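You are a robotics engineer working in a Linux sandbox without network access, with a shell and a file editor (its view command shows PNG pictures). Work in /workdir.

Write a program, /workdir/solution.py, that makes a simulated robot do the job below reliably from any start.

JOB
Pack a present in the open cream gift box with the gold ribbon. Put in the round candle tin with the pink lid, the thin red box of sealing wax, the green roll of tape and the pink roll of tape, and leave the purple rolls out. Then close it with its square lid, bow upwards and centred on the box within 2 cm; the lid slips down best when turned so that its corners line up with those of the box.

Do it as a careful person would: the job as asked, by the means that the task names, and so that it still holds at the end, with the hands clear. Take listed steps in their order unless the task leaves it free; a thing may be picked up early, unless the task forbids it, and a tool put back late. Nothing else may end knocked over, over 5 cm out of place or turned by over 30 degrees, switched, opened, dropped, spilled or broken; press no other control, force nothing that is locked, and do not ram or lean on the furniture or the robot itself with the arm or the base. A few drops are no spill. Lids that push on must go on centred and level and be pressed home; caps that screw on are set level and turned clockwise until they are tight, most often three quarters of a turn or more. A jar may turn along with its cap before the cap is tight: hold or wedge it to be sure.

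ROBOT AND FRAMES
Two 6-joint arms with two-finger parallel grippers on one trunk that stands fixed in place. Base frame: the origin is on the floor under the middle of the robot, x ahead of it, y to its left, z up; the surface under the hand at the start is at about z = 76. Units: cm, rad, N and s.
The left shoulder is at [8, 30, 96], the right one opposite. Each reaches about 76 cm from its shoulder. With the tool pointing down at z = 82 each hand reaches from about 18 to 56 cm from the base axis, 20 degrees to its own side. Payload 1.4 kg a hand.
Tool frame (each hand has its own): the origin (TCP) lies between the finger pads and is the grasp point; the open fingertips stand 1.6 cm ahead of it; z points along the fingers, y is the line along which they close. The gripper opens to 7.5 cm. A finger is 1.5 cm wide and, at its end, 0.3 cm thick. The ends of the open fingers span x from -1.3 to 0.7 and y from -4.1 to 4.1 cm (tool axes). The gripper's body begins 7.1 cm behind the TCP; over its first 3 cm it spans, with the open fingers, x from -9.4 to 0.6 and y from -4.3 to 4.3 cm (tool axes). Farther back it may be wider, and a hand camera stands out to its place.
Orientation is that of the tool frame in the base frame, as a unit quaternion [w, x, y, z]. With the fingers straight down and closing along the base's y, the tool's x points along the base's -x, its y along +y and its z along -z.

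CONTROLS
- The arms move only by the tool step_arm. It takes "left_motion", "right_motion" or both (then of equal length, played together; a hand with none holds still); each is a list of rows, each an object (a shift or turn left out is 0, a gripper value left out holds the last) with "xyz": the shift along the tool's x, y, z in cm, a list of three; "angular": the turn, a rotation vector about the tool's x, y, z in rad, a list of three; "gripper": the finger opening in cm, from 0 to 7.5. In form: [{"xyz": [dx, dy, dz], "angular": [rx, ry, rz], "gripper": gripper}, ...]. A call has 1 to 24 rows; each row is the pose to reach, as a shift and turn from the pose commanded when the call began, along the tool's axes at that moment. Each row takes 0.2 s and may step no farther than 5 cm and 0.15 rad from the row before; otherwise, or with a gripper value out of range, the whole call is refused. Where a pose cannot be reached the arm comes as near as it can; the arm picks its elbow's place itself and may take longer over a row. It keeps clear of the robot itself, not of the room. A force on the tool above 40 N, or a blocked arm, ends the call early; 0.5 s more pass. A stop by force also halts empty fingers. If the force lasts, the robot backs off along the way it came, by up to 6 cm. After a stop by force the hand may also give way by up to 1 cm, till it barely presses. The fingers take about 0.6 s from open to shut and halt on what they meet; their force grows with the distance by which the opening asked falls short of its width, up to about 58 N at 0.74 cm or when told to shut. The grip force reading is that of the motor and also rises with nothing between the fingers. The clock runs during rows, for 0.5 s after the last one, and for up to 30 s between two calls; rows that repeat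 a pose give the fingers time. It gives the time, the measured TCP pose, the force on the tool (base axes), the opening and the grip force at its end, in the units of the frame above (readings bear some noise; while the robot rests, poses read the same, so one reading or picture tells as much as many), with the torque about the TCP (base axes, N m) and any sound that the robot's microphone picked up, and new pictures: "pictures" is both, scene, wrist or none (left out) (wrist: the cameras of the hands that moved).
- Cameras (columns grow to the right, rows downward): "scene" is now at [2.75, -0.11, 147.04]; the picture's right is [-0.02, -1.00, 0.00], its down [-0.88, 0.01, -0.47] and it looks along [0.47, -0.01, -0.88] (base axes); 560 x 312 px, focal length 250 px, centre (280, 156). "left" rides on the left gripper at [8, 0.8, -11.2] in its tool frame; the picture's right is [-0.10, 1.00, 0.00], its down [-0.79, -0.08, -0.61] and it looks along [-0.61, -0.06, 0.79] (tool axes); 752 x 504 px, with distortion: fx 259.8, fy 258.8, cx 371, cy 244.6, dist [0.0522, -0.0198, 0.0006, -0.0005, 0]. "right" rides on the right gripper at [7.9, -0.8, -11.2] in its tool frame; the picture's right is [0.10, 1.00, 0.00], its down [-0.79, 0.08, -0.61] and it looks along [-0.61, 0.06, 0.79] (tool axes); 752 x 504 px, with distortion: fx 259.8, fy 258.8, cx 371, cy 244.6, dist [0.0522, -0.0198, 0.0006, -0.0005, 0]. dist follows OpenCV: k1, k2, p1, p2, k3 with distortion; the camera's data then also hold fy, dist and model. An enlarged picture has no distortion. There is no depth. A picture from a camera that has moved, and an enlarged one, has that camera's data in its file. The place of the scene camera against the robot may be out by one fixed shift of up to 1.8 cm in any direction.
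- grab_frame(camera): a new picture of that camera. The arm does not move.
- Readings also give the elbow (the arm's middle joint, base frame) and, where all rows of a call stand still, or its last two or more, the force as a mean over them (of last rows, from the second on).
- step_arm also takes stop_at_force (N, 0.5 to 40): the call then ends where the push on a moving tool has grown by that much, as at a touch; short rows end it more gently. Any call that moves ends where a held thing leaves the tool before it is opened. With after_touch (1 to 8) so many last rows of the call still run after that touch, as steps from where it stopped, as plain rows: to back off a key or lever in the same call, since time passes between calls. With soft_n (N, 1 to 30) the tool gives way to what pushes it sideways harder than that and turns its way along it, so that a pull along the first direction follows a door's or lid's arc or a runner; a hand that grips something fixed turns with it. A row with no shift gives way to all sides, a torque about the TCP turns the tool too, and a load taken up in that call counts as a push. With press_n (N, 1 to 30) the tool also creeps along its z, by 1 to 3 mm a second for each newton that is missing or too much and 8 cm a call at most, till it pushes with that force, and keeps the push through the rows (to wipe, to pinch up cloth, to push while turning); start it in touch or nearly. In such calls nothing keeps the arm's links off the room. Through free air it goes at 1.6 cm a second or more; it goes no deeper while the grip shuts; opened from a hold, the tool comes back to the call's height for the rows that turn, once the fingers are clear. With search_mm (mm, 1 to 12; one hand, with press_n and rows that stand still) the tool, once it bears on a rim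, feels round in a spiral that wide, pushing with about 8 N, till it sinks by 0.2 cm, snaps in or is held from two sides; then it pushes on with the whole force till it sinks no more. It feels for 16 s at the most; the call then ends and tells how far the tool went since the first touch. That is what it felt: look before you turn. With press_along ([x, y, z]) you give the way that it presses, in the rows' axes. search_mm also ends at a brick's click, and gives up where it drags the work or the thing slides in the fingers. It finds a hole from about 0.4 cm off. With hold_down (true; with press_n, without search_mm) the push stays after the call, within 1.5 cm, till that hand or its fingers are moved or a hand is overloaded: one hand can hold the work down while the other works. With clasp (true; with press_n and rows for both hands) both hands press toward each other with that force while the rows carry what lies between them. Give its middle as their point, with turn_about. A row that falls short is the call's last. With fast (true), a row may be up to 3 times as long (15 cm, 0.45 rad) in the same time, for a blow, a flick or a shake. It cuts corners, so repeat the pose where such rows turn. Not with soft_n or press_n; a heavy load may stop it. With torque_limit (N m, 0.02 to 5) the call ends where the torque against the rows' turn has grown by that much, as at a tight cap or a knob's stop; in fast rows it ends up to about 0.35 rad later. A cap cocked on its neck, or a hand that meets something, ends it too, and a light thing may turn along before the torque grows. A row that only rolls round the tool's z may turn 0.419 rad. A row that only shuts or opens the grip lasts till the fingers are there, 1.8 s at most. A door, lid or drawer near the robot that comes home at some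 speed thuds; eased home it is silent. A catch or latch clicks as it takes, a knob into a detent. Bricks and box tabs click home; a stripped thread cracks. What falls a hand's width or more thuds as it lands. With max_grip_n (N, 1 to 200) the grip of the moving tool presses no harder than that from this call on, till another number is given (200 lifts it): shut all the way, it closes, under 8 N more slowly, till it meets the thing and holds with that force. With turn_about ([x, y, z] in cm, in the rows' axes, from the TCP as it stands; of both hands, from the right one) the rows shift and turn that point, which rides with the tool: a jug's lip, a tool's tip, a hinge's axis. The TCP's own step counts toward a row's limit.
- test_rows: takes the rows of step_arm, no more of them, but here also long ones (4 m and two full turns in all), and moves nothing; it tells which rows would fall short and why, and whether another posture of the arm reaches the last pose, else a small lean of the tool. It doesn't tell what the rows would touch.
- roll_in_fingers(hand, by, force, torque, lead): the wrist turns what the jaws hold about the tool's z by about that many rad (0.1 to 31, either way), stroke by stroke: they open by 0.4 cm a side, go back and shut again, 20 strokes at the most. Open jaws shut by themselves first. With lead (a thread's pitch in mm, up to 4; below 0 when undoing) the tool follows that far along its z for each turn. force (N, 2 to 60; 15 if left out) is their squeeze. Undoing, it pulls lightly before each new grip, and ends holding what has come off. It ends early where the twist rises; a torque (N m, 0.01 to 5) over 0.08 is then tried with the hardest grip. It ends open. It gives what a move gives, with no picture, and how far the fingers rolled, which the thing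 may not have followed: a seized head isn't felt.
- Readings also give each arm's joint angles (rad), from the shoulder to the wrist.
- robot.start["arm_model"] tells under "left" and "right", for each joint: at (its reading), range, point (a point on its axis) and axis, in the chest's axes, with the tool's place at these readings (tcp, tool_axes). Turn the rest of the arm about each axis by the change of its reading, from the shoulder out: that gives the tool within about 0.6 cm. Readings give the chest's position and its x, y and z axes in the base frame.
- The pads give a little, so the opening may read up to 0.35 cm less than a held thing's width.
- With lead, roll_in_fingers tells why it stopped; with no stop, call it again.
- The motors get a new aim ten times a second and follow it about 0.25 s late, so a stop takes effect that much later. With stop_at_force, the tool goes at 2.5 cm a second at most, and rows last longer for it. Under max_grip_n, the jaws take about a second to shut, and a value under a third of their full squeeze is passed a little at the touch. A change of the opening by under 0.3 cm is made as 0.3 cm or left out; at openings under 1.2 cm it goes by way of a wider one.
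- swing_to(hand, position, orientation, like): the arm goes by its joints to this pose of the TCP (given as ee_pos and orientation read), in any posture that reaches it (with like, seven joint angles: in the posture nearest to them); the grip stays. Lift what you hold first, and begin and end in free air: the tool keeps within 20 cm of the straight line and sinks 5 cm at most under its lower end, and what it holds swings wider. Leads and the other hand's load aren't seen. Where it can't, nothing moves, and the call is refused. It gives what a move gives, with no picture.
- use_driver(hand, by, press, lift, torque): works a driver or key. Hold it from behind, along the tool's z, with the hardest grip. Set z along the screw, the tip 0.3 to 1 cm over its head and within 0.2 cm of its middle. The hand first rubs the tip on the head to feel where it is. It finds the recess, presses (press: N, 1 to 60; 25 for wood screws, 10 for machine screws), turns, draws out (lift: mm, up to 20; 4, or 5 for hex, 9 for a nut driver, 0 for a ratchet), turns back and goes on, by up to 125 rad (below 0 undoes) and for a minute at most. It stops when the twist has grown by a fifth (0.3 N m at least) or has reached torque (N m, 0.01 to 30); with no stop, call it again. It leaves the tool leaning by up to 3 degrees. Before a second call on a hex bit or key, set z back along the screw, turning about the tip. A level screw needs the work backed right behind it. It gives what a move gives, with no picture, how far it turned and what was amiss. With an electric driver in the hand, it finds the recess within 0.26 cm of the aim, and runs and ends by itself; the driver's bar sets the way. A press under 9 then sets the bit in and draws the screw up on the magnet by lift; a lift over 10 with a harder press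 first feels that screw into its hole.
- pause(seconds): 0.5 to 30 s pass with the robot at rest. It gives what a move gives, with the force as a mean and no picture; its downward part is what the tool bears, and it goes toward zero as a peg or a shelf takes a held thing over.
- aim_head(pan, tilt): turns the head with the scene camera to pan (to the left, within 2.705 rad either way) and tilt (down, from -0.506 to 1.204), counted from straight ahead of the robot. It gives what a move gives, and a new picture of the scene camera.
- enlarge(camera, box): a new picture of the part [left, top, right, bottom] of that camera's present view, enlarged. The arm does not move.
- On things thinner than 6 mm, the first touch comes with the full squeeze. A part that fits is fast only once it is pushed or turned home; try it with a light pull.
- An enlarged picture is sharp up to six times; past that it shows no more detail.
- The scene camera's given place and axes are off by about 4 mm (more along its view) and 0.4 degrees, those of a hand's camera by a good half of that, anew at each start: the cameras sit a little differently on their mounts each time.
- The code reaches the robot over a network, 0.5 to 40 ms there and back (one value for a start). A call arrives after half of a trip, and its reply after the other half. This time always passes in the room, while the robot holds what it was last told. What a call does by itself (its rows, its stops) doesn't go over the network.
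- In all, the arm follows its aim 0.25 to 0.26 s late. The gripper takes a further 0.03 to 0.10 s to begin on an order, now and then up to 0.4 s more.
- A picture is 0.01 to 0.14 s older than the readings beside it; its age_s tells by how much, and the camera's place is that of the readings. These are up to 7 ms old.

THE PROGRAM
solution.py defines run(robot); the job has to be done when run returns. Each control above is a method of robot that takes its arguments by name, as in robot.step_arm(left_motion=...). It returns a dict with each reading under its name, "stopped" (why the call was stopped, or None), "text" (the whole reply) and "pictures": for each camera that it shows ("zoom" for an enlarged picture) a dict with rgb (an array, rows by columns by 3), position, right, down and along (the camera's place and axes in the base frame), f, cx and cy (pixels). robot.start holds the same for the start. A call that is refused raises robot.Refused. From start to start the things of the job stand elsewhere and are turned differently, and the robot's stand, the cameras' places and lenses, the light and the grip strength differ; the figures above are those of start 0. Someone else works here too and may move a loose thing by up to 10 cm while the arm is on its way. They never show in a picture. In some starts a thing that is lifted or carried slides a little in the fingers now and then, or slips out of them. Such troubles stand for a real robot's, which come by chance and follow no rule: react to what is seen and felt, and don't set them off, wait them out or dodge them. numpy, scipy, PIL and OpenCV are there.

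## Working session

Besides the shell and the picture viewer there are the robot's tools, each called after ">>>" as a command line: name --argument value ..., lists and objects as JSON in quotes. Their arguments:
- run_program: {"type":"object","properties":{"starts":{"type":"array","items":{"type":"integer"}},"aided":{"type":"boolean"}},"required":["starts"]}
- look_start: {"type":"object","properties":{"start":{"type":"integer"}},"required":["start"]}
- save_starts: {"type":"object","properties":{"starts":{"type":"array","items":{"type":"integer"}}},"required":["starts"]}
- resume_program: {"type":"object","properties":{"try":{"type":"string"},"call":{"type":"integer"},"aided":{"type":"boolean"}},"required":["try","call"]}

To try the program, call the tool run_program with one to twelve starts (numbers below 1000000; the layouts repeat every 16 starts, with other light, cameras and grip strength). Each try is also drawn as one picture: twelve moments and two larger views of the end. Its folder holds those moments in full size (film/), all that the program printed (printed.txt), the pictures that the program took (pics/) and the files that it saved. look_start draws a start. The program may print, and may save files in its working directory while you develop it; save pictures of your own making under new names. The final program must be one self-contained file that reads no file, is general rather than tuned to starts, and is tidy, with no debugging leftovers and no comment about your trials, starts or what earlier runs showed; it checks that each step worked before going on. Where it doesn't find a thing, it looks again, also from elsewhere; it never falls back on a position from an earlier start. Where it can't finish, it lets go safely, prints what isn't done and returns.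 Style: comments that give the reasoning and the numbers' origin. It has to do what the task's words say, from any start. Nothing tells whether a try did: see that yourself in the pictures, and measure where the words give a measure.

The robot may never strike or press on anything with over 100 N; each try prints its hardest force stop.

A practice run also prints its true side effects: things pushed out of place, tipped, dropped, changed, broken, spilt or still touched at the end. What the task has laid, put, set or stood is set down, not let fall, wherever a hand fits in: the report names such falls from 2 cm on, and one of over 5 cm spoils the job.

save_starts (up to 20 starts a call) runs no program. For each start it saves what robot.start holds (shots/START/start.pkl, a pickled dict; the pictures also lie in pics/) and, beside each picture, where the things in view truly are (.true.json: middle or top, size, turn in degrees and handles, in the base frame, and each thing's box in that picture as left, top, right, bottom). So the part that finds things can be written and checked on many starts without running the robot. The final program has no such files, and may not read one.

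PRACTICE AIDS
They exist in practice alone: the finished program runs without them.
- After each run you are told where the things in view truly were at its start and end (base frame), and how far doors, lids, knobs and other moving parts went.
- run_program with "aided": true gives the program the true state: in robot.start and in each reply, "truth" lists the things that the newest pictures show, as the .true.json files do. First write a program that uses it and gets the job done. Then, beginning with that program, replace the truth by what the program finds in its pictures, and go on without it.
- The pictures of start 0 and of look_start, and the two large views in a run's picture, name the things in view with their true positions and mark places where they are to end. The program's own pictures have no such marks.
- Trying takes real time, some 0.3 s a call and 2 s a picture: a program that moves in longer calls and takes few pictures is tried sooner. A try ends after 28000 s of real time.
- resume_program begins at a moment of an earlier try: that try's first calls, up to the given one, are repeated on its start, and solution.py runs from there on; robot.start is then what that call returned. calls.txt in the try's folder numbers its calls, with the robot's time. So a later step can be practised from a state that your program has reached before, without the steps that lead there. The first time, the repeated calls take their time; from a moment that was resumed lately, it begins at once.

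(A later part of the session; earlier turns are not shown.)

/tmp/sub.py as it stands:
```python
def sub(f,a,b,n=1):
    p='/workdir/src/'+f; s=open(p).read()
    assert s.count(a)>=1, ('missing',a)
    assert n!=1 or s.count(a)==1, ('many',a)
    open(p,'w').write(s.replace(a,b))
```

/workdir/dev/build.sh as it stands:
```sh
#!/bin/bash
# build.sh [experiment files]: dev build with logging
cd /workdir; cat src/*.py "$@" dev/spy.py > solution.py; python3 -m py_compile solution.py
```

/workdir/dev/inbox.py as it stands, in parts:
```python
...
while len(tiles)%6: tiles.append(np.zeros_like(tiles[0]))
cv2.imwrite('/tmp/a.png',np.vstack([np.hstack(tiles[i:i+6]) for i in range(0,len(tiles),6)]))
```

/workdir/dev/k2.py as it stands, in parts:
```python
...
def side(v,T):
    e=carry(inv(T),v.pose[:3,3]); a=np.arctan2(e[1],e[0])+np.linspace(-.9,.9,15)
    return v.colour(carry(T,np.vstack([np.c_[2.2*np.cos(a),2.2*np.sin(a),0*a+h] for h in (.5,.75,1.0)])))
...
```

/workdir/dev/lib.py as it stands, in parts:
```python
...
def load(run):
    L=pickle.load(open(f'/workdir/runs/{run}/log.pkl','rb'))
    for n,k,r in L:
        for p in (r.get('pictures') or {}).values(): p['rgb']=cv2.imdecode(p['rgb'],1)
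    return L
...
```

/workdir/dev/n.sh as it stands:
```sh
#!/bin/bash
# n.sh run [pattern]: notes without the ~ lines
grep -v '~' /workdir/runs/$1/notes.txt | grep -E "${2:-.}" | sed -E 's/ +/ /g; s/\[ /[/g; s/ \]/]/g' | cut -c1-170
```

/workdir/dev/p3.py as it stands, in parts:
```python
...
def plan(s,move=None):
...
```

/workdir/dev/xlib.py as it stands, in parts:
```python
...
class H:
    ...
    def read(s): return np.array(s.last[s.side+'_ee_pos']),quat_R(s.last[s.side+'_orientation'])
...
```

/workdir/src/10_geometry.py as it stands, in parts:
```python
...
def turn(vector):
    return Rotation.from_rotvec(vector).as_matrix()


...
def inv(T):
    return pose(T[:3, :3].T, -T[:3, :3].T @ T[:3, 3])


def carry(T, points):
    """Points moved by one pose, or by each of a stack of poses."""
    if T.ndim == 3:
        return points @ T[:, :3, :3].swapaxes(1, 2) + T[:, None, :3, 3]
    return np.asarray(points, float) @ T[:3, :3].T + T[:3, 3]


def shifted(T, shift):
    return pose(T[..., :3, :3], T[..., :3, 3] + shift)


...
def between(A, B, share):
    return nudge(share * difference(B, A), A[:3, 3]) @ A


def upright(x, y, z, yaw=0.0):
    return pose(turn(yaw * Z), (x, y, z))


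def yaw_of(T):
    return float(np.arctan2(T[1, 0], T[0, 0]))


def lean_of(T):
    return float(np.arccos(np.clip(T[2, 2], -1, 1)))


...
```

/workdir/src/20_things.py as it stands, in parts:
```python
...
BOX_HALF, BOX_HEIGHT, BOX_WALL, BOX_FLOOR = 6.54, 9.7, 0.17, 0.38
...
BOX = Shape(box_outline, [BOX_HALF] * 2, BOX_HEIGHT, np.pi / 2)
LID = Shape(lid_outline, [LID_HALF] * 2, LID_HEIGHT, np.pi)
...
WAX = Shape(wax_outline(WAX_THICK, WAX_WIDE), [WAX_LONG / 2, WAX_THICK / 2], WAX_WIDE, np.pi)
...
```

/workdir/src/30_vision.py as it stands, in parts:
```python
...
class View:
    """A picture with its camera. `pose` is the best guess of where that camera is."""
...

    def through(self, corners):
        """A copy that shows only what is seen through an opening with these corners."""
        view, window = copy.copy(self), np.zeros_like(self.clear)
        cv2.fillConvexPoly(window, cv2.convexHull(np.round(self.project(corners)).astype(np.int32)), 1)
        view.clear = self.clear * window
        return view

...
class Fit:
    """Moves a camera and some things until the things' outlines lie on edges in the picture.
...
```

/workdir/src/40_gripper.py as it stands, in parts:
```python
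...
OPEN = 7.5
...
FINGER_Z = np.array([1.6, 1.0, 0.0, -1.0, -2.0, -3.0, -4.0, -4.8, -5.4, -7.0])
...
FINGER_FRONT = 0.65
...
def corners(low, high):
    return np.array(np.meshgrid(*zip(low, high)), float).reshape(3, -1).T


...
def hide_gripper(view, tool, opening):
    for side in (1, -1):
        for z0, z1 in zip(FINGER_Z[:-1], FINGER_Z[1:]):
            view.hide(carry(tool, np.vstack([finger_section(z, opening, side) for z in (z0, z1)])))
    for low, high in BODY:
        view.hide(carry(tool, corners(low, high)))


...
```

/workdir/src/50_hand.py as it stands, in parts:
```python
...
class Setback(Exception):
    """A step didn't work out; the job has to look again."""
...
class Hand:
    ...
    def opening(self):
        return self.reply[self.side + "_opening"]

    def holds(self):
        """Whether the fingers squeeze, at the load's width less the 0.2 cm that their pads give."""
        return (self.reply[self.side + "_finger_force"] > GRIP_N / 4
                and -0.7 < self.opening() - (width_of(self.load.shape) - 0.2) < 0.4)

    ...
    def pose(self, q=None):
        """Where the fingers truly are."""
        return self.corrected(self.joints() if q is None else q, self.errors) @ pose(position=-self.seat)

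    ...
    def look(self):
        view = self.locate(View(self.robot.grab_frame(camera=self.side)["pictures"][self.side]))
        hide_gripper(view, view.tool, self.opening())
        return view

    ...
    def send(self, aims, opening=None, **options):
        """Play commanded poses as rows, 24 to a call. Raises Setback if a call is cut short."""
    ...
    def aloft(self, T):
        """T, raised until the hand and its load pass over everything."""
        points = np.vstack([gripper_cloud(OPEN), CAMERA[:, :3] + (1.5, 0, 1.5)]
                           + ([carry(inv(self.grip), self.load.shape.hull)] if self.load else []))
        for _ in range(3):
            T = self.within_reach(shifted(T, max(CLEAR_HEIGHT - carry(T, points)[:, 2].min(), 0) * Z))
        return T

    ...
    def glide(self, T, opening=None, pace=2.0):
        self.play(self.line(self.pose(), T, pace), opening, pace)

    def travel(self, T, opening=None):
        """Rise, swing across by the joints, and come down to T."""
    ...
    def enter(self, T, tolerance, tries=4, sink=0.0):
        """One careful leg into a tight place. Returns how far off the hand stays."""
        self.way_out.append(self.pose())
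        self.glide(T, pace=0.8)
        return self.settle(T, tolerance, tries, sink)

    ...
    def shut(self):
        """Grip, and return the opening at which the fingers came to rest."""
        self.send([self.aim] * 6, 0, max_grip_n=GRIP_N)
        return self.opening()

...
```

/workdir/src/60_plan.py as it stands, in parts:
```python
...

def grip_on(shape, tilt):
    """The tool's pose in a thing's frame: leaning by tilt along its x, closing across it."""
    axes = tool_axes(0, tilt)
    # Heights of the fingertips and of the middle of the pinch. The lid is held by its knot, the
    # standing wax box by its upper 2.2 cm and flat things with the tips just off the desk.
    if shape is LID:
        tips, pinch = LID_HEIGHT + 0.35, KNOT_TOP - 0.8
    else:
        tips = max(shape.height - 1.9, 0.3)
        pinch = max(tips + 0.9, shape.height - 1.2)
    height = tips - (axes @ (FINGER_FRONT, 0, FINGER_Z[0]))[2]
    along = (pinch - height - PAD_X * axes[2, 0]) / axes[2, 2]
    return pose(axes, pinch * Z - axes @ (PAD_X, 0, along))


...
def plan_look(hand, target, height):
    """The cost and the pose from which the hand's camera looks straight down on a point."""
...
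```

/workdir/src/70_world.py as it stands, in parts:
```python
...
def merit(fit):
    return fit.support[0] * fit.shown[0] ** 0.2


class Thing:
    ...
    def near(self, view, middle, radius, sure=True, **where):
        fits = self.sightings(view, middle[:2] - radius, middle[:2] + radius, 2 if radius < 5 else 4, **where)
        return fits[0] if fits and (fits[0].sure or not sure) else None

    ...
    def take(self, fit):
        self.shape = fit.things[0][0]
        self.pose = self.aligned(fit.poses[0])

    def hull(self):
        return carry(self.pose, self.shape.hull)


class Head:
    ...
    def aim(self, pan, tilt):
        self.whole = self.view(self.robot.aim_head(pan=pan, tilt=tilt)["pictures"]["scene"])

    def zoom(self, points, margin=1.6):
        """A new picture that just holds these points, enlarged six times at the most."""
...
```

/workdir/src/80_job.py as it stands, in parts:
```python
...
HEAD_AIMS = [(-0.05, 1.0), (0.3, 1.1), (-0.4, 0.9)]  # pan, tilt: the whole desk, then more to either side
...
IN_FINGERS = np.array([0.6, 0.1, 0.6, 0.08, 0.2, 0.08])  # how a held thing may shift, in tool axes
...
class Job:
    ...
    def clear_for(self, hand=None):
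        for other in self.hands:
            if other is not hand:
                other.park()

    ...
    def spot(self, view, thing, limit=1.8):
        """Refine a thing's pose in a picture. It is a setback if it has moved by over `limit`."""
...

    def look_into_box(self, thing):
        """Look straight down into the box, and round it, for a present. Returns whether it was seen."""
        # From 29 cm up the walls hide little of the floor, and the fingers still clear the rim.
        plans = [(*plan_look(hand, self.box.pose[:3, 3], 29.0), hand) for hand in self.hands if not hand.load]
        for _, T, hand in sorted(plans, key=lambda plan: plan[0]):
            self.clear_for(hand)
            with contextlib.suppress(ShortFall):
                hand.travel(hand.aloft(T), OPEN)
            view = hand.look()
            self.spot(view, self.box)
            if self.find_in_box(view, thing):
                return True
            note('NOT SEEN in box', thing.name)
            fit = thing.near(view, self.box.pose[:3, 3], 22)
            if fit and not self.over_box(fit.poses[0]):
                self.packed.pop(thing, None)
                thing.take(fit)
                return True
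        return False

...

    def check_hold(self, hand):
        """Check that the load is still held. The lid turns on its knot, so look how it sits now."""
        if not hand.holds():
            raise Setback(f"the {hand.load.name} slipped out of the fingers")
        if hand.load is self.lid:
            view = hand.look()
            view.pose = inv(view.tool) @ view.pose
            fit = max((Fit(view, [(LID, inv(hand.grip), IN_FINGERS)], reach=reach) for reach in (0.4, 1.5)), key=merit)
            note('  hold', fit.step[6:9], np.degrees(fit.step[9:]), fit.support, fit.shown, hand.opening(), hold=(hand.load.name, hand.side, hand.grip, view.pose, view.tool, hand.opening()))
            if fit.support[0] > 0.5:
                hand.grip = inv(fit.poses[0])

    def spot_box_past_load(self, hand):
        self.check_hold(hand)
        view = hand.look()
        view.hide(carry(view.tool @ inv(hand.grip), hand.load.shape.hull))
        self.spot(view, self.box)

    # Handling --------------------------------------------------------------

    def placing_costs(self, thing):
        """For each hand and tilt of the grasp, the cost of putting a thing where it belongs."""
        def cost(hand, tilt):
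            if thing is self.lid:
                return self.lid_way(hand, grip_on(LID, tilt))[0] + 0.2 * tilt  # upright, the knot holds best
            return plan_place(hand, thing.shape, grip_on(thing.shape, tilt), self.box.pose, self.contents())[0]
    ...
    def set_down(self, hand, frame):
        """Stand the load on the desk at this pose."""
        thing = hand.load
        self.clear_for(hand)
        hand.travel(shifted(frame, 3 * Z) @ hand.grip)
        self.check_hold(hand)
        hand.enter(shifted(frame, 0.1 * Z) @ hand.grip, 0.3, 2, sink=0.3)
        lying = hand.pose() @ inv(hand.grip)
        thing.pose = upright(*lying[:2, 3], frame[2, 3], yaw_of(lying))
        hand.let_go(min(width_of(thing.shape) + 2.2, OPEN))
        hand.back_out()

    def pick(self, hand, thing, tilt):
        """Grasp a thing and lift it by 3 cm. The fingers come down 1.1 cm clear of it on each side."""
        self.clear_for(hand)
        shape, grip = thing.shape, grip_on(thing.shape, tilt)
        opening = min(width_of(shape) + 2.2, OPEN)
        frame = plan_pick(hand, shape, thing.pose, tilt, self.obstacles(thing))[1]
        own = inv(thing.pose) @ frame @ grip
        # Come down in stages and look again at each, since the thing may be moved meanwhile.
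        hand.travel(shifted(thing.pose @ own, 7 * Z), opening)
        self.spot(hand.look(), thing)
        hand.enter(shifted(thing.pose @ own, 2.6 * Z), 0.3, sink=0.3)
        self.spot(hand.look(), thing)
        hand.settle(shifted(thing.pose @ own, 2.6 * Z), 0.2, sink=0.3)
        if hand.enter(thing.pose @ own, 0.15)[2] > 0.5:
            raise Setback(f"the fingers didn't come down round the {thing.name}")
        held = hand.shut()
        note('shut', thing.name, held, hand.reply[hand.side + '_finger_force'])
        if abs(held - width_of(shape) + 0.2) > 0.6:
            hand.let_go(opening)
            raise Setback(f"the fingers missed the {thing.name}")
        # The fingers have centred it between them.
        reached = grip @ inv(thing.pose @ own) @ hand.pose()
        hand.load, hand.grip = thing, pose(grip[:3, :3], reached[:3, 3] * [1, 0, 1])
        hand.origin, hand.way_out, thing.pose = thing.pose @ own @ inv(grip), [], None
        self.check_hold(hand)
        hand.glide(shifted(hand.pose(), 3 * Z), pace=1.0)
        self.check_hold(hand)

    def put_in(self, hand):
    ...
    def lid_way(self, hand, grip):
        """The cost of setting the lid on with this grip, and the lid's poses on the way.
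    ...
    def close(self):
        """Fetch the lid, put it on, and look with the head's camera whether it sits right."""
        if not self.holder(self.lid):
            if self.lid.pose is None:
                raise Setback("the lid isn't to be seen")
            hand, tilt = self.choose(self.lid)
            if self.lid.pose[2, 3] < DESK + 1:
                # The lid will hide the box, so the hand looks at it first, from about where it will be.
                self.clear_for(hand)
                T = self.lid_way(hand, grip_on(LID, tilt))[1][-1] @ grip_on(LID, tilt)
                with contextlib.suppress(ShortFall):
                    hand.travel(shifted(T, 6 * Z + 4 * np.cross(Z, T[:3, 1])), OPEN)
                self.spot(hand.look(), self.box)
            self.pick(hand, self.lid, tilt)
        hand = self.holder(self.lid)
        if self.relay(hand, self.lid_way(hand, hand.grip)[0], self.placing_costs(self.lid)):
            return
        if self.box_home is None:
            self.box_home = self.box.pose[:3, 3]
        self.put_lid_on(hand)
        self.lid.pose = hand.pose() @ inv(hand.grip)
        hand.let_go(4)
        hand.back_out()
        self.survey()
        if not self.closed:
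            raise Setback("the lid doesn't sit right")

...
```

```bash
cd /workdir; cat > /tmp/e.py <<'EOF'
import sys; sys.path.insert(0,'/tmp')
from sub import sub
sub('60_plan.py','''def grip_on(shape, tilt):
''','''def tips_of(grip):
    """How high the fingertips are over the underside of what they hold."""
    return carry(grip, (FINGER_FRONT, 0, FINGER_Z[0]))[2]


def grip_on(shape, tilt):
''')
sub('60_plan.py','''    height = tips - (axes @ (FINGER_FRONT, 0, FINGER_Z[0]))[2]
''','''    height = tips - tips_of(pose(axes))
''')
sub('30_vision.py','''    def through(self, corners):
''','''    def within(self, frame):
        """A copy that counts places and turns from this frame."""
        view = copy.copy(self)
        view.pose, view.pivot = inv(frame) @ self.pose, carry(inv(frame), self.pivot)
        return view

    def through(self, corners):
''')
sub('80_job.py','''ASKEW = ''','''SLID = 0.9  # half of the 1.8 cm by which the fingers overlap the lid's knot, or the standing wax box
ASKEW = ''')
sub('80_job.py','''    def look_into_box(self, thing):
        """Look straight down into the box, and round it, for a present. Returns whether it was seen."""
        # From 29 cm up the walls hide little of the floor, and the fingers still clear the rim.
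        plans = [(*plan_look(hand, self.box.pose[:3, 3], 29.0), hand) for hand in self.hands if not hand.load]
        for _, T, hand in sorted(plans, key=lambda plan: plan[0]):
            self.clear_for(hand)
            with contextlib.suppress(ShortFall):
                hand.travel(hand.aloft(T), OPEN)
            view = hand.look()
            self.spot(view, self.box)
''','''    def views_over_box(self):
        """Pictures straight down on the box and the desk round it, by one free hand after the other."""
        # From 29 cm up the walls hide little of the floor, and the fingers still clear the rim.
        plans = [(*plan_look(hand, self.box.pose[:3, 3], 29.0), hand) for hand in self.hands if not hand.load]
        for _, T, hand in sorted(plans, key=lambda plan: plan[0]):
            self.clear_for(hand)
            with contextlib.suppress(ShortFall):
                hand.travel(hand.aloft(T), OPEN)
            yield hand.look()

    def find_fallen_lid(self, view):
        """Search round the box for the lid: flat on the desk, across the rim, or leaning on any side."""
        # With one edge on the desk and the other on the rim, it leans by about 0.75 rad.
        slopes = [(np.eye(4), 22), (pose(position=BOX_HEIGHT * Z), 8)] + [
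            (upright(0, 0, 0, heading) @ pose(turn(0.75 * Y), (11, 0, 5)), 6) for heading in np.arange(8) * np.pi / 4]
        found = []
        for slope, radius in slopes:
            frame = self.box.pose @ slope
            fit = self.lid.near(view.within(frame), np.zeros(3), radius, floor=0, leeway=ASKEW, support=0.7)
            if fit:
                found.append((merit(fit), frame @ fit.poses[0]))
                note('fallen', found[-1][1][:3, 3], float(np.degrees(lean_of(found[-1][1]))), fit.support, fit.shown)
        if found:
            self.lid.pose = max(found, key=lambda entry: entry[0])[1]
        return bool(found)

    def look_into_box(self, thing):
        """Look into the box, and round it, for a present. Returns whether it was seen."""
        for view in self.views_over_box():
            self.spot(view, self.box)
''')
s=open('/workdir/src/80_job.py').read()
a=s.index('    def check_hold(self, hand):'); b=s.index('    def spot_box_past_load')
s=s[:a]+'''    def check_hold(self, hand):
        """Check that the load is still held. Returns whether it has slid far down in the fingers.

        A flat thing that slides is gone at once, but the lid and the standing wax box may go on
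        hanging by their very tops, and the lid also turns on its knot. Only a picture tells that.
        """
        if not hand.holds():
            raise Setback(f"the {hand.load.name} slipped out of the fingers")
        shape = hand.load.shape
        if shape not in (LID, WAX):
            return False
        view = hand.look()
        view = view.within(view.tool)
        fit = max((Fit(view, [(shape, inv(shifted(hand.grip, slide * Z)), IN_FINGERS)], reach=reach)
                   for slide, reach in ((0, 0.4), (0, 1.5), (0.8, 0.6), (1.6, 0.6))), key=merit)
        seen = inv(fit.poses[0]) if fit.support[0] > 0.5 else hand.grip
        slid = tips_of(seen) - tips_of(grip_on(shape, 0)) > SLID
        note('  hold', float(tips_of(seen) - tips_of(grip_on(shape, 0))), fit.step[6:9], np.degrees(fit.step[9:]), fit.support, fit.shown, hand.opening(), hold=(hand.load.name, hand.side, hand.grip, view.pose, view.tool, hand.opening()))
        if shape is LID:
            hand.grip = seen
        elif slid:  # only one end of the wax box shows, which tells no more than a long slide
            hand.grip = shifted(hand.grip, (tips_of(seen) - tips_of(hand.grip)) * Z)
        return slid

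'''+s[b:]
open('/workdir/src/80_job.py','w').write(s)
sub('80_job.py','''        """Stand the load on the desk at this pose."""
        thing = hand.load
        self.clear_for(hand)
        hand.travel(shifted(frame, 3 * Z) @ hand.grip)
        self.check_hold(hand)
        hand.enter(''','''        """Carry the load to this pose on the desk."""
        self.clear_for(hand)
        hand.travel(shifted(frame, 3 * Z) @ hand.grip)
        self.check_hold(hand)
        self.lower(hand, frame)

    def lower(self, hand, frame):
        """Stand the load at this pose, which lies below it, and draw the hand back."""
        thing = hand.load
        hand.enter(''')
sub('80_job.py','''"""Grasp a thing and lift it by 3 cm. The fingers''','''"""Grasp a thing and lift it clear. The fingers''')
sub('80_job.py','''hand.travel(shifted(thing.pose @ own, 7 * Z), opening)''','''hand.travel(thing.pose @ shifted(own, 7 * Z), opening)''')
sub('80_job.py','''shifted(thing.pose @ own, 2.6 * Z)''','''thing.pose @ shifted(own, 2.6 * Z)''',2)
sub('80_job.py','''        hand.glide(shifted(hand.pose(), 3 * Z), pace=1.0)
        self.check_hold(hand)
''','''        # What hangs by its very top would fall on the way: it goes back, to be taken anew.
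        for T, pace in ((shifted(hand.pose(), 3 * Z), 1.0), (hand.aloft(shifted(hand.pose(), 3 * Z)), 2.0)):
            hand.glide(T, pace=pace)
            if self.check_hold(hand):
                self.lower(hand, hand.origin)
                raise Setback(f"the {thing.name} slid down in the fingers")
''')
sub('80_job.py','''            if self.lid.pose is None:
                raise Setback("the lid isn't to be seen")
''','''            if self.lid.pose is None:
                self.look_for_lid()
''')
sub('80_job.py','''    def look_into_box(self, thing):
''','''    def look_for_lid(self):
        """The lid lies neither level on the desk nor on the box: look closer, then from above."""
        self.head.aim(*HEAD_AIMS[0])
        around = carry(self.box.pose, corners((-17, -17, 0), (17, 17, BOX_HEIGHT)))
        if not (self.find_fallen_lid(self.head.zoom(around, 1.0))
                or any(map(self.find_fallen_lid, self.views_over_box()))):
            raise Setback("the lid isn't to be seen")

    def look_into_box(self, thing):
''')
EOF
python3 /tmp/e.py && dev/build.sh; cat > /tmp/f.py <<'EOF'
exec(open('/workdir/dev/lib.py').read())
import time
def note(*a,**k):
    if a and a[0]=='fallen': print(*a)
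def ld(f):
    p=json.load(open(f+'.json')); p['rgb']=cv2.imread(f+'.png')[...,::-1].copy(); return p
J=Job.__new__(Job); J.box=Thing('b',[BOX]); J.box.pose=upright(53.1,-7,76,np.radians(-114)); 
for n in ('212','213'):
    J.lid=Thing("lid", [LID], "gold", ribbon_colour)
    t=time.time(); print(J.find_fallen_lid(View(ld(f'/workdir/runs/027_start2019/pics/{n}_zoom'))),time.time()-t)
    if J.lid.pose is not None: print(carry(J.lid.pose,2.6*Z),np.degrees(yaw_of(J.lid.pose)),J.lid.hull()[:,2].min())
# the lid's fits in the later steps, old way against new
S=pickle.load(open('/tmp/holds.pkl','rb')); D=[]
for s in S:
    if s['name']!='lid' or s['k']<3: continue
    p=dict(s['p']); p['rgb']=cv2.imdecode(p['rgb'],1)
    v=View(p); v.pose=s['cam']; hide_gripper(v,np.eye(4),s['op'])
    fs=[Fit(v,[(LID,inv(shifted(s['grip'],dz*Z)),IN_FINGERS)],reach=r) for dz,r in ((0,.4),(0,1.5),(.8,.6),(1.6,.6))]
    o,n=max(fs[:2],key=merit),max(fs,key=merit); d=tips_of(inv(n.poses[0]))-tips_of(inv(o.poses[0])); D.append(d)
    if abs(d)>.15: print(s['run'],s['i'],d,o.support,n.support,s['e'])
print(len(D),np.abs(D).max())
EOF
python3 /tmp/f.py
```

```text
fallen [ 49.84 -19.19  82.02] 38.92182356282058 [0.88] [1.]
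fallen [ 49.66 -19.11  82.26] 38.73508916439911 [0.74] [1.]
True 0.9437737464904785
[ 49.16 -20.67  84.04] 11.357177017375264 75.83895901680513
fallen [ 49.98 -19.26  81.79] 38.647142572611486 [0.82] [1.]
True 0.9336967468261719
[ 49.31 -20.74  83.83] -64.7133371549044 75.65166035698827
62 0.002577809696131972
```

```bash
cd /workdir; cat > /tmp/e.py <<'EOF'
import sys; sys.path.insert(0,'/tmp')
from sub import sub
s=open('/workdir/src/80_job.py').read()
a=s.index('        found = []\n        for slope, radius'); b=s.index('    def look_for_lid')
s=s[:a]+'''        fits = []
        for slope, radius in slopes:
            frame = self.box.pose @ slope
            rough = self.lid.near(view.within(frame), np.zeros(3), radius, floor=0, leeway=ASKEW, support=0.7)
            if rough:  # only the ribbon tells one quarter turn from the next
                fits += [Fit(view, [(LID, frame @ rough.poses[0] @ upright(0, 0, 0, yaw), view.on_desk + ASKEW)])
                         for yaw in (0, np.pi / 2)]
        for f in fits: note('fallen', f.poses[0][:3, 3], float(np.degrees(lean_of(f.poses[0]))), float(np.degrees(yaw_of(f.poses[0]))), f.support, f.shown)
        if fits:
            self.lid.take(max(fits, key=merit))
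        return bool(fits)

'''+s[b:]
open('/workdir/src/80_job.py','w').write(s)
EOF
python3 /tmp/e.py; python3 /tmp/f.py | head -14; cat > dev/x_lean.py <<'EOF'

_rng = np.random.default_rng()
_done = {}
_init = Job.__init__
def _xinit(job, robot):
    _init(job, robot); _done.clear()
    job.presents = job.presents[1:2]
Job.__init__ = _xinit
_check = Job.check_hold
def _xcheck(job, hand):
    t = hand.load
    _done[t.name] = _done.get(t.name, 0) + 1
    r = _check(job, hand)
    if _done[t.name] == 1:  # a slide: the fingers take it 1.2 to 1.6 cm higher
        w = hand.opening(); up = _rng.uniform(1.2, 1.6)
        hand.send([hand.aim] * 3, w + 0.8); hand.glide(shifted(hand.pose(), up * Z), pace=0.5); hand.shut()
        note('XSLIDE', t.name, float(up), hand.opening())
    return r
Job.check_hold = _xcheck
_put = Job.put_lid_on
def _xput(job, hand):
    if 'drop' not in _done:
        _done['drop'] = 1
        here = hand.pose() @ inv(hand.grip); over = job.lid_way(hand, hand.grip)[1][0]
        d = (here[:3, 3] - job.box.pose[:3, 3]) * (1, 1, 0); d /= np.linalg.norm(d); r = _rng.uniform(7, 13)
        T = between(here, over, 0.6); T[:3, 3] = job.box.pose[:3, 3] + r * d + 15 * Z
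        hand.travel(T @ hand.grip)
        note('XDROP', float(r))
        hand.send([hand.aim] * 3, hand.opening() + 0.8); hand.send([hand.aim] * 3, 0)
        raise Setback("dropped")
    _put(job, hand)
Job.put_lid_on = _xput
EOF
dev/build.sh dev/x_lean.py
```

```text
fallen [ 49.63 -19.09  82.31] 39.27067510757228 11.427922963707806 [0.88] [1.]
fallen [ 49.63 -19.09  82.3 ] 39.24476906397849 115.895352185495 [0.83] [1.]
fallen [ 49.62 -19.08  82.33] 39.2859148811152 11.435349271400952 [0.88] [1.]
fallen [ 49.62 -19.08  82.33] 39.278490268342104 115.92500327496231 [0.82] [1.]
True 0.904639720916748
[ 48.96 -20.59  84.32] 11.427922963707806 76.08231219110891
fallen [ 49.63 -19.09  82.31] 39.22604459114286 -64.1255350616667 [0.81] [1.]
fallen [ 49.62 -19.1   82.32] 39.27695735154157 11.379970538214256 [0.77] [1.]
True 0.8881464004516602
[ 48.95 -20.59  84.32] -64.1255350616667 76.08768818202181
62 0.002577809696131972
```

>>> run_program --starts '[3,4,5,8,9,12]' --aided true

```text
start 3: the program ran to its end; ended at 313 s after 244 calls; force stops 0; side effects: none; picture: runs/029_start3/film.png
truly, at the start (base frame, cm): rose candle tin middle [55.0, 13.0, 76.8], turned -90.0 degrees; gift box middle [53.2, -6.9, 80.8], turned -114.0 degrees; sealing wax box middle [43.0, 14.5, 78.3], turned 163.0 degrees; washi tape roll middle [31.2, 11.6, 76.7], turned -26.0 degrees; washi tape roll middle [39.9, -5.1, 76.7], turned 112.0 degrees; box lid middle [45.0, -42.1, 78.6], turned 80.0 degrees; polishing block middle [50.0, 35.0, 78.6], turned -90.0 degrees; polish tin lid middle [50.0, 44.5, 78.3], turned -90.0 degrees; beeswax polish tin middle [50.0, 44.5, 77.3], turned -90.0 degrees; sticker pack middle [59.6, -25.5, 81.7], turned -90.0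 degrees; eraser middle [58.5, 27.5, 76.6], turned -20.0 degrees; tape drawer middle [48.0, -31.0, 65.9], slid to 0.0 (shut 0.0, open 30.0); sticker pack middle [62.4, -25.0, 81.9], turned -90.0 degrees; sticker pack middle [63.8, -24.5, 82.1], turned -90.0 degrees; card drawer middle [48.0, 23.3, 65.9], slid to 0.0 (shut 0.0, open 30.0); rose tin lid middle [55.0, 13.0, 77.4], turned -90.0 degrees
truly, at the end (base frame, cm): rose candle tin middle [55.0, 13.0, 76.8], turned -90.0 degrees; gift box middle [53.0, -5.9, 80.8], turned -113.0 degrees; washi tape roll middle [31.2, 11.6, 76.7], turned -26.0 degrees; washi tape roll middle [39.9, -5.1, 76.7], turned 112.0 degrees; box lid middle [53.0, -6.0, 85.7], turned 157.0 degrees; polish tin lid middle [50.0, 44.5, 78.3], turned -90.0 degrees; beeswax polish tin middle [50.0, 44.5, 77.3], turned -90.0 degrees; polishing block middle [50.0, 35.0, 78.6], turned -90.0 degrees; duster middle [53.5, 57.5, 80.6], turned 0.0 degrees; kraft card middle [60.0, -47.0, 76.0], turned -93.0 degrees; sticker pack middle [59.7, -25.5, 81.7], turned -91.0 degrees; eraser middle [58.5, 27.5, 76.6], turned -20.0 degrees; wooden rubber stamp middle [59.0, -60.0, 79.9], turned -90.0 degrees; tester pad middle [63.8, 37.0, 76.3], turned -86.0 degrees; sticker pack middle [62.4, -25.0, 81.9], turned -90.0 degrees; tape drawer middle [48.0, -31.0, 65.9], slid to 0.0 (shut 0.0, open 30.0)
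truly, parts that move: tape drawer slides from 0 (shut) to 300 (open) mm: 0 at the start, 0 to 0 on the way, 0 at the end; card drawer slides from 0 (shut) to 300 (open) mm: 0 at the start, 0 to 0 on the way, 0 at the end; bow notebook cover turns from 0 (shut) to 180 (open) degrees: -0 at the start, -0 to -0 on the way, -0 at the end
Looking again: the sealing wax slid down in the fingers
Looking again: the lid slid down in the fingers
Looking again: dropped
Looking again: the fingers didn't come down round the lid
Done: the four presents are in the box and its lid is on.

start 4: the program ran to its end; ended at 227 s after 188 calls; force stops 0; side effects: none; picture: runs/029_start4/film.png
truly, at the start (base frame, cm): rose candle tin middle [55.0, 13.0, 76.8], turned -90.0 degrees; gift box middle [48.9, 1.1, 80.8], turned 97.0 degrees; sealing wax box middle [29.8, 19.1, 78.3], turned -17.0 degrees; washi tape roll middle [34.8, -4.8, 76.7], turned -89.0 degrees; washi tape roll middle [43.7, -12.2, 76.7], turned -11.0 degrees; box lid middle [42.5, -38.1, 78.6], turned 96.0 degrees; polishing block middle [50.0, 35.0, 78.6], turned -90.0 degrees; polish tin lid middle [50.0, 44.5, 78.3], turned -90.0 degrees; beeswax polish tin middle [50.0, 44.5, 77.3], turned -90.0 degrees; sticker pack middle [59.6, -25.5, 81.7], turned -90.0 degrees; eraser middle [58.5, 27.5, 76.6], turned -20.0 degrees; sticker pack middle [62.4, -25.0, 81.9], turned -90.0 degrees; tape drawer middle [48.0, -31.0, 65.9], slid to 0.0 (shut 0.0, open 30.0); card drawer middle [48.0, 23.3, 65.9], slid to 0.0 (shut 0.0, open 30.0); sticker pack middle [63.8, -24.5, 82.1], turned -90.0 degrees; rose tin lid middle [55.0, 13.0, 77.4], turned -90.0 degrees
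truly, at the end (base frame, cm): gift box middle [49.4, 1.1, 80.8], turned 96.0 degrees; washi tape roll middle [34.8, -4.8, 76.7], turned -89.0 degrees; washi tape roll middle [43.8, -11.9, 76.7], turned -11.0 degrees; box lid middle [49.3, 1.1, 85.7], turned 96.0 degrees; polish tin lid middle [50.0, 44.5, 78.3], turned -90.0 degrees; beeswax polish tin middle [50.0, 44.5, 77.3], turned -90.0 degrees; polishing block middle [50.0, 35.0, 78.6], turned -90.0 degrees; duster middle [53.5, 57.5, 80.6], turned 0.0 degrees; kraft card middle [60.0, -47.0, 76.0], turned -93.0 degrees; sticker pack middle [59.6, -25.5, 81.7], turned -90.0 degrees; eraser middle [58.5, 27.5, 76.6], turned -20.0 degrees; wooden rubber stamp middle [59.0, -60.0, 79.9], turned -90.0 degrees; tester pad middle [63.8, 37.0, 76.3], turned -86.0 degrees; tape drawer middle [48.0, -31.0, 65.9], slid to 0.0 (shut 0.0, open 30.0); sticker pack middle [62.4, -25.0, 81.9], turned -90.0 degrees; sticker pack middle [63.8, -24.5, 82.1], turned -90.0 degrees
truly, parts that move: tape drawer slides from 0 (shut) to 300 (open) mm: 0 at the start, 0 to 0 on the way, 0 at the end; card drawer slides from 0 (shut) to 300 (open) mm: 0 at the start, 0 to 0 on the way, 0 at the end
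Looking again: the lid slid down in the fingers
Looking again: dropped
Done: the four presents are in the box and its lid is on.

start 5: the program ran to its end; ended at 458 s after 373 calls; force stops 0; side effects: none; picture: runs/029_start5/film.png
truly, at the start (base frame, cm): rose candle tin middle [60.0, 18.0, 76.8], turned -90.0 degrees; gift box middle [55.3, -7.7, 80.8], turned -92.0 degrees; sealing wax box middle [49.5, 20.1, 78.3], turned 140.0 degrees; washi tape roll middle [44.3, 4.4, 76.7], turned -21.0 degrees; washi tape roll middle [37.1, 5.0, 76.7], turned 161.0 degrees; box lid middle [40.4, -30.9, 78.6], turned -124.0 degrees; rose tin lid middle [60.0, 18.0, 77.4], turned -90.0 degrees; card drawer middle [53.0, 28.3, 65.9], slid to 0.0 (shut 0.0, open 30.0); tape drawer middle [53.0, -26.0, 65.9], slid to 0.0 (shut 0.0, open 30.0); eraser middle [63.5, 32.5, 76.6], turned -20.0 degrees; polish tin lid middle [55.0, 49.5, 78.3], turned -90.0 degrees; beeswax polish tin middle [55.0, 49.5, 77.3], turned -90.0 degrees; sticker pack middle [64.6, -20.5, 81.7], turned -90.0 degrees; sticker pack middle [67.4, -20.0, 81.9], turned -90.0 degrees; kraft card middle [65.0, -42.0, 76.0], turned -93.0 degrees; sticker pack middle [68.8, -19.5, 82.1], turned -90.0 degrees
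truly, at the end (base frame, cm): rose candle tin middle [60.0, 18.0, 76.8], turned -90.0 degrees; gift box middle [56.1, -4.2, 80.8], turned -96.0 degrees; sealing wax box middle [57.2, -6.2, 78.7], turned 39.0 degrees; washi tape roll middle [44.3, 4.4, 76.7], turned -21.0 degrees; washi tape roll middle [37.1, 5.0, 76.7], turned 161.0 degrees; box lid middle [56.0, -4.2, 85.7], turned 173.0 degrees; polishing block middle [55.0, 40.0, 78.6], turned -90.0 degrees; polish tin lid middle [55.0, 49.5, 78.3], turned -90.0 degrees; beeswax polish tin middle [55.0, 49.5, 77.3], turned -90.0 degrees; duster middle [58.5, 62.5, 80.6], turned 0.0 degrees; kraft card middle [65.0, -42.0, 76.0], turned -93.0 degrees; eraser middle [63.5, 32.5, 76.6], turned -20.0 degrees; wooden rubber stamp middle [64.0, -55.0, 79.9], turned -90.0 degrees; sticker pack middle [64.6, -20.5, 81.7], turned -90.0 degrees; tester pad middle [68.8, 42.0, 76.3], turned -86.0 degrees; tape drawer middle [53.0, -26.0, 65.9], slid to 0.0 (shut 0.0, open 30.0)
truly, parts that move: card drawer slides from 0 (shut) to 300 (open) mm: 0 at the start, 0 to 0 on the way, 0 at the end; tape drawer slides from 0 (shut) to 300 (open) mm: 0 at the start, 0 to 0 on the way, 0 at the end
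Looking again: the sealing wax slid down in the fingers
Looking again: the lid isn't where it was
Looking again: the lid slid down in the fingers
Looking again: dropped
Looking again: the fingers missed the lid
Looking again: the fingers missed the lid
Looking again: stopped in row 3 (right hand): the held thing left the tool
Looking again: the fingers didn't come down round the lid
Looking again: the lid isn't where it was
Done: the four presents are in the box and its lid is on.

start 8: the program ran to its end; ended at 579 s after 494 calls; force stops 0; side effects: gift box lid was dropped, not set down; picture: runs/029_start8/film.png
truly, at the start (base frame, cm): rose candle tin middle [50.0, 13.0, 76.8], turned -90.0 degrees; gift box middle [39.0, -10.4, 80.8], turned 53.0 degrees; sealing wax box middle [42.1, 16.5, 78.3], turned -171.0 degrees; washi tape roll middle [24.6, 13.2, 76.7], turned 91.0 degrees; washi tape roll middle [25.8, -12.7, 76.7], turned -68.0 degrees; box lid middle [34.0, -33.2, 78.6], turned -24.0 degrees; polishing block middle [45.0, 35.0, 78.6], turned -90.0 degrees; sticker pack middle [54.6, -25.5, 81.7], turned -90.0 degrees; polish tin lid middle [45.0, 44.5, 78.3], turned -90.0 degrees; eraser middle [53.5, 27.5, 76.6], turned -20.0 degrees; beeswax polish tin middle [45.0, 44.5, 77.3], turned -90.0 degrees; sticker pack middle [57.4, -25.0, 81.9], turned -90.0 degrees; sticker pack middle [58.8, -24.5, 82.1], turned -90.0 degrees; rose tin lid middle [50.0, 13.0, 77.4], turned -90.0 degrees; sticker pack middle [60.2, -23.7, 81.7], turned -90.0 degrees; tape drawer middle [43.0, -31.0, 65.9], slid to 0.0 (shut 0.0, open 30.0)
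truly, at the end (base frame, cm): rose candle tin middle [50.0, 13.0, 76.8], turned -90.0 degrees; gift box middle [38.9, -6.9, 80.8], turned 54.0 degrees; sealing wax box middle [38.8, -8.3, 78.7], turned -170.0 degrees; washi tape roll middle [24.6, 13.2, 76.7], turned 91.0 degrees; washi tape roll middle [25.8, -12.7, 76.7], turned -68.0 degrees; box lid middle [37.1, -18.6, 82.8], turned -4.0 degrees; polish tin lid middle [45.0, 44.5, 78.3], turned -90.0 degrees; polishing block middle [45.0, 35.0, 78.6], turned -90.0 degrees; beeswax polish tin middle [45.0, 44.5, 77.3], turned -90.0 degrees; duster middle [48.5, 57.5, 80.6], turned 0.0 degrees; kraft card middle [55.0, -47.0, 76.0], turned -93.0 degrees; sticker pack middle [54.6, -25.5, 81.7], turned -90.0 degrees; eraser middle [53.5, 27.5, 76.6], turned -20.0 degrees; tester pad middle [58.8, 37.0, 76.3], turned -86.0 degrees; sticker pack middle [57.4, -25.0, 81.9], turned -90.0 degrees; wooden rubber stamp middle [54.0, -60.0, 79.9], turned -90.0 degrees
truly, parts that move: tape drawer slides from 0 (shut) to 300 (open) mm: 0 at the start, 0 to 0 on the way, 0 at the end; card drawer slides from 0 (shut) to 300 (open) mm: 0 at the start, 0 to 0 on the way, 0 at the end; top pink notebook cover turns from 0 (shut) to 180 (open) degrees: -0 at the start, -0 to -0 on the way, -0 at the end; bottom pink notebook cover turns from 0 (shut) to 180 (open) degrees: -0 at the start, -0 to -0 on the way, -0 at the end; bow notebook cover turns from 0 (shut) to 180 (open) degrees: -0 at the start, -0 to -0 on the way, -0 at the end; top checked notebook cover turns from 0 (shut) to 180 (open) degrees: -0 at the start, -0 to -0 on the way, -0 at the end; middle checked notebook cover turns from 0 (shut) to 180 (open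) degrees: -0 at the start, -0 to -0 on the way, -0 at the end; bottom checked notebook cover turns from 0 (shut) to 180 (open) degrees: -0 at the start, -0 to -0 on the way, -0 at the end
Looking again: the sealing wax slid down in the fingers
Looking again: the lid has been moved
Looking again: the lid slid down in the fingers
Looking again: dropped
Looking again: the fingers missed the lid
Looking again: the fingers missed the lid
Looking again: the lid isn't to be seen
Looking again: no hand gets at the lid
Looking again: the lid isn't to be seen
Looking again: the lid isn't to be seen
Looking again: no hand gets at the lid
Looking again: the lid isn't to be seen
Looking again: the lid isn't to be seen
Looking again: the lid isn't to be seen
Not done: the box isn't closed

start 9: the program ran to its end; ended at 621 s after 493 calls; force stops 0; side effects: gift box lid was dropped, not set down; picture: runs/029_start9/film.png
truly, at the start (base frame, cm): gift box middle [57.9, 2.3, 80.8], turned -99.0 degrees; sealing wax box middle [46.9, 23.7, 78.3], turned -85.0 degrees; washi tape roll middle [38.5, 4.9, 76.7], turned -109.0 degrees; washi tape roll middle [38.8, -7.6, 76.7], turned -34.0 degrees; box lid middle [46.1, -33.6, 78.6], turned -166.0 degrees; polishing block middle [55.0, 40.0, 78.6], turned -90.0 degrees; rose tin lid middle [60.0, 18.0, 77.4], turned -90.0 degrees; card drawer middle [53.0, 28.3, 65.9], slid to 0.0 (shut 0.0, open 30.0); tape drawer middle [53.0, -26.0, 65.9], slid to 0.0 (shut 0.0, open 30.0); polish tin lid middle [55.0, 49.5, 78.3], turned -90.0 degrees; eraser middle [63.5, 32.5, 76.6], turned -20.0 degrees; beeswax polish tin middle [55.0, 49.5, 77.3], turned -90.0 degrees; sticker pack middle [64.6, -20.5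, 81.7], turned -90.0 degrees; sticker pack middle [67.4, -20.0, 81.9], turned -90.0 degrees; kraft card middle [65.0, -42.0, 76.0], turned -93.0 degrees; sticker pack middle [68.8, -19.5, 82.1], turned -90.0 degrees
truly, at the end (base frame, cm): rose candle tin middle [60.0, 18.0, 76.8], turned -90.0 degrees; gift box middle [57.9, 2.3, 80.8], turned -99.0 degrees; sealing wax box middle [58.7, 1.3, 78.7], turned -142.0 degrees; washi tape roll middle [38.5, 4.9, 76.7], turned -109.0 degrees; washi tape roll middle [38.8, -7.6, 76.7], turned -34.0 degrees; box lid middle [56.3, -18.1, 78.7], turned -179.0 degrees; polishing block middle [55.0, 40.0, 78.6], turned -90.0 degrees; polish tin lid middle [55.0, 49.5, 78.3], turned -90.0 degrees; beeswax polish tin middle [55.0, 49.5, 77.3], turned -90.0 degrees; duster middle [58.5, 62.5, 80.6], turned 0.0 degrees; eraser middle [63.5, 32.5, 76.6], turned -20.0 degrees; kraft card middle [65.0, -42.0, 76.0], turned -93.0 degrees; wooden rubber stamp middle [64.0, -55.0, 79.9], turned -90.0 degrees; card drawer middle [53.0, 28.3, 65.9], slid to 0.0 (shut 0.0, open 30.0); tester pad middle [68.8, 42.0, 76.3], turned -86.0 degrees; rose tin lid middle [60.0, 18.0, 77.4], turned -90.0 degrees
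truly, parts that move: card drawer slides from 0 (shut) to 300 (open) mm: 0 at the start, 0 to 0 on the way, 0 at the end; tape drawer slides from 0 (shut) to 300 (open) mm: 0 at the start, 0 to 0 on the way, 0 at the end; bow notebook cover turns from 0 (shut) to 180 (open) degrees: -0 at the start, -0 to -0 on the way, -0 at the end
Looking again: the sealing wax slid down in the fingers
Looking again: the lid slid down in the fingers
Looking again: dropped
Looking again: the lid isn't to be seen
Looking again: the lid isn't to be seen
Looking again: the lid isn't to be seen
Looking again: the lid isn't to be seen
Looking again: the lid isn't to be seen
Looking again: the lid isn't to be seen
Looking again: the lid isn't to be seen
Looking again: the lid isn't to be seen
Looking again: the lid isn't to be seen
Looking again: the lid isn't to be seen
Looking again: the lid isn't to be seen
Not done: the box isn't closed

start 12: the program ran to its end; ended at 280 s after 214 calls; force stops 0; side effects: none; picture: runs/029_start12/film.png
truly, at the start (base frame, cm): rose candle tin middle [50.0, 23.0, 76.8], turned -90.0 degrees; gift box middle [43.5, 2.2, 80.8], turned -178.0 degrees; sealing wax box middle [32.8, 28.9, 78.3], turned -132.0 degrees; washi tape roll middle [31.6, 5.6, 76.7], turned -40.0 degrees; washi tape roll middle [32.7, -1.6, 76.7], turned 103.0 degrees; box lid middle [33.6, -28.7, 78.6], turned -110.0 degrees; rose tin lid middle [50.0, 23.0, 77.4], turned -90.0 degrees; polishing block middle [45.0, 45.0, 78.6], turned -90.0 degrees; eraser middle [53.5, 37.5, 76.6], turned -20.0 degrees; kraft card middle [55.0, -37.0, 76.0], turned -93.0 degrees; sticker pack middle [54.6, -15.5, 81.7], turned -90.0 degrees; card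 drawer middle [43.0, 33.3, 65.9], slid to 0.0 (shut 0.0, open 30.0); sticker pack middle [57.4, -15.0, 81.9], turned -90.0 degrees; tape drawer middle [43.0, -21.0, 65.9], slid to 0.0 (shut 0.0, open 30.0); sticker pack middle [58.8, -14.5, 82.1], turned -90.0 degrees; wooden rubber stamp middle [54.0, -50.0, 79.9], turned -90.0 degrees
truly, at the end (base frame, cm): rose candle tin middle [50.0, 23.0, 76.8], turned -90.0 degrees; gift box middle [45.5, 4.4, 80.8], turned -174.0 degrees; sealing wax box middle [46.5, 3.6, 78.7], turned -129.0 degrees; washi tape roll middle [31.6, 5.6, 76.7], turned -40.0 degrees; washi tape roll middle [32.7, -1.6, 76.7], turned 103.0 degrees; box lid middle [45.5, 4.4, 85.7], turned -174.0 degrees; polishing block middle [45.0, 45.0, 78.6], turned -90.0 degrees; polish tin lid middle [45.0, 54.5, 78.3], turned -90.0 degrees; beeswax polish tin middle [45.0, 54.5, 77.3], turned -90.0 degrees; wooden rubber stamp middle [54.0, -50.0, 79.9], turned -90.0 degrees; eraser middle [53.5, 37.5, 76.6], turned -20.0 degrees; kraft card middle [55.0, -37.0, 76.0], turned -93.0 degrees; rose tin lid middle [50.0, 23.0, 77.4], turned -90.0 degrees; tester pad middle [58.8, 47.0, 76.3], turned -86.0 degrees; duster middle [48.5, 67.5, 80.6], turned 0.0 degrees; card drawer middle [43.0, 33.3, 65.9], slid to 0.0 (shut 0.0, open 30.0)
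truly, parts that move: card drawer slides from 0 (shut) to 300 (open) mm: 0 at the start, 0 to 0 on the way, 0 at the end; tape drawer slides from 0 (shut) to 300 (open) mm: 0 at the start, 0 to 0 on the way, 0 at the end
Looking again: the sealing wax slid down in the fingers
Looking again: the lid slid down in the fingers
Looking again: dropped
Looking again: the lid slipped out of the fingers
Looking again: the lid caught on the rim
Done: the four presents are in the box and its lid is on.
```

```bash
cd /workdir; dev/n.sh 029_start4 "XSL|hold" | head -6; for s in 8 9 5 3; do echo == $s; dev/n.sh 029_start$s "XDROP|fallen|SETB|PACK lid|spot lid|shut lid|survey lid" | sed -n '/XDROP/,$p' | head -$((s==9?4:20)) | cut -c1-110; done; python3 - <<'EOF'
import cv2,numpy as np,glob
ims=[]
for s in (8,9):
    fs=sorted(glob.glob(f'/workdir/runs/029_start{s}/pics/*.png'))
    for f in ([f for f in fs if 'zoom' in f][-1],[f for f in fs if 'right' in f][-1],[f for f in fs if 'left' in f][-1]):
        im=cv2.imread(f); im=cv2.resize(im,(520,int(520*im.shape[0]/im.shape[1]))); im=np.pad(im,((0,349-im.shape[0]),(0,0),(0,0)))
        cv2.putText(im,str(s)+f[-14:],(5,25),0,.7,(0,255,255),2); ims.append(im)
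cv2.imwrite('/tmp/a.png',np.vstack([np.hstack(ims[:3]),np.hstack(ims[3:])]))
EOF
```

```text
[47] hold -0.3 [-0.34 -0.01 -0.03] [-0.22 -0.28 1.03] [0.97] [0.38] 1.37
[50] XSLIDE sealing wax 1.49 1.37
[52] hold 0.75 [-0.36 -0.01 0.24] [0.15 -1.93 0.87] [0.8] [0.47] 1.37
[54] hold 0.76 [-0.35 -0.01 0.24] [0.19 -1.89 0.86] [0.85] [0.47] 1.37
[56] hold 0.57 [-0.14 -0. -0.07] [-0.36 -1.21 0.05] [0.92] [0.45] 1.37
[60] hold 0.57 [-0.13 -0. -0.08] [-0.41 -1.19 0.31] [0.9] [0.45] 1.37
== 8
[158] XDROP 11.96
[160] SETBACK dropped
[184] fallen [36.9 -21.48 81.08] 45.22 -77.98 [0.84] [1.]
[184] fallen [36.91 -21.49 81.06] 45.21 11.8 [0.79] [1.]
[184] PACK lid right 30. 0.06 -0.01
[186] spot lid [36.95 -21.45 81.11] [0.06 0.03 0.03] 0.09 [0.74] [0.72]
[188] spot lid [37. -21.5 81.04] [0.04 -0.05 -0.07] 0.09 [0.83] [0.84]
[198] shut lid 0. 6.5
[199] SETBACK the fingers missed the lid
[225] fallen [36.68 -19.22 81.13] 45.4 94.85 [0.84] [1.]
[225] fallen [36.68 -19.22 81.12] 45.38 -175.4 [0.8] [1.]
[225] PACK lid right 40. 0.13 0.03
[227] spot lid [36.8 -19.15 81.09] [0.13 0.07 -0.04] 0.16 [0.77] [0.7]
[229] spot lid [36.85 -19.19 80.94] [0.05 -0.04 -0.15] 0.08 [0.78] [0.8]
[236] shut lid 0. 0.
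[237] SETBACK the fingers missed the lid
[270] SETBACK the lid isn't to be seen
[299] fallen [78.72 -4.37 87.75] 46.9 118.32 [0.74] [0.83]
[299] fallen [78.62 -4.92 88.21] 48.61 -129.34 [0.75] [0.74]
[299] SETBACK no hand gets at the lid
== 9
[149] XDROP 7.22
[151] SETBACK dropped
[181] SETBACK the lid isn't to be seen
[212] SETBACK the lid isn't to be seen
== 5
[162] XDROP 9.92
[164] SETBACK dropped
[188] fallen [52.73 -19.94 80.86] 45.16 -94.19 [0.82] [1.]
[188] fallen [52.75 -19.95 80.84] 45.14 -4.06 [0.74] [1.]
[188] PACK lid right 0. 0.72 5.67
[190] spot lid [52.57 -20.22 80.96] [-0.16 -0.28 0.1] 0.33 [0.79] [0.89]
[192] spot lid [52.55 -20.2 80.96] [-0.02 0.01 -0.] 0.03 [0.75] [0.86]
[198] shut lid 0. 39.5
[199] SETBACK the fingers missed the lid
[222] fallen [52.82 -17.4 81.02] 46.43 77.04 [0.8] [1.]
[222] fallen [52.84 -17.41 80.99] 46.4 167.5 [0.77] [1.]
[222] PACK lid right 30. 0.25 0.07
[224] spot lid [52.71 -17.6 81.18] [-0.11 -0.2 0.16] 0.3 [0.67] [0.73]
[226] spot lid [52.74 -17.78 80.98] [0.03 -0.18 -0.2] 0.31 [0.63] [0.86]
[231] shut lid 0. 3.5
[232] SETBACK the fingers missed the lid
[253] fallen [53.08 -15.67 81.] 46.38 76.05 [0.83] [1.]
[253] fallen [53.1 -15.68 80.97] 46.35 166.49 [0.78] [1.]
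[253] PACK lid right 30. 0.43 0.19
[255] spot lid [52.99 -15.81 81.21] [-0.09 -0.14 0.21] 0.2 [0.68] [0.73]
== 3
[150] XDROP 10.99
[152] SETBACK dropped
[172] fallen [51.51 -16.85 81.26] 45.66 -89.68 [0.85] [1.]
[172] fallen [51.55 -16.86 81.22] 45.61 -0.01 [0.85] [1.]
[172] PACK lid right 10. 0.8 4.73
[174] spot lid [51.82 -16.98 81.1] [0.31 -0.13 -0.17] 0.35 [0.76] [0.93]
[176] spot lid [51.84 -16.98 81.05] [0.01 0. -0.05] 0.06 [0.73] [0.89]
[181] SETBACK the fingers didn't come down round the lid
[209] fallen [51.72 -15.22 81.2] 45.58 -2.72 [0.87] [1.]
[209] fallen [51.67 -15.21 81.27] 45.66 87.6 [0.86] [1.]
[209] PACK lid right 50. 0.1 0.07
[211] spot lid [51.73 -15.25 80.82] [0.01 -0.03 -0.39] 0.06 [0.86] [0.69]
[215] spot lid [51.8 -15.22 80.77] [0.07 0.04 -0.05] 0.09 [0.77] [0.8]
[218] shut lid 1.73 15.6
```

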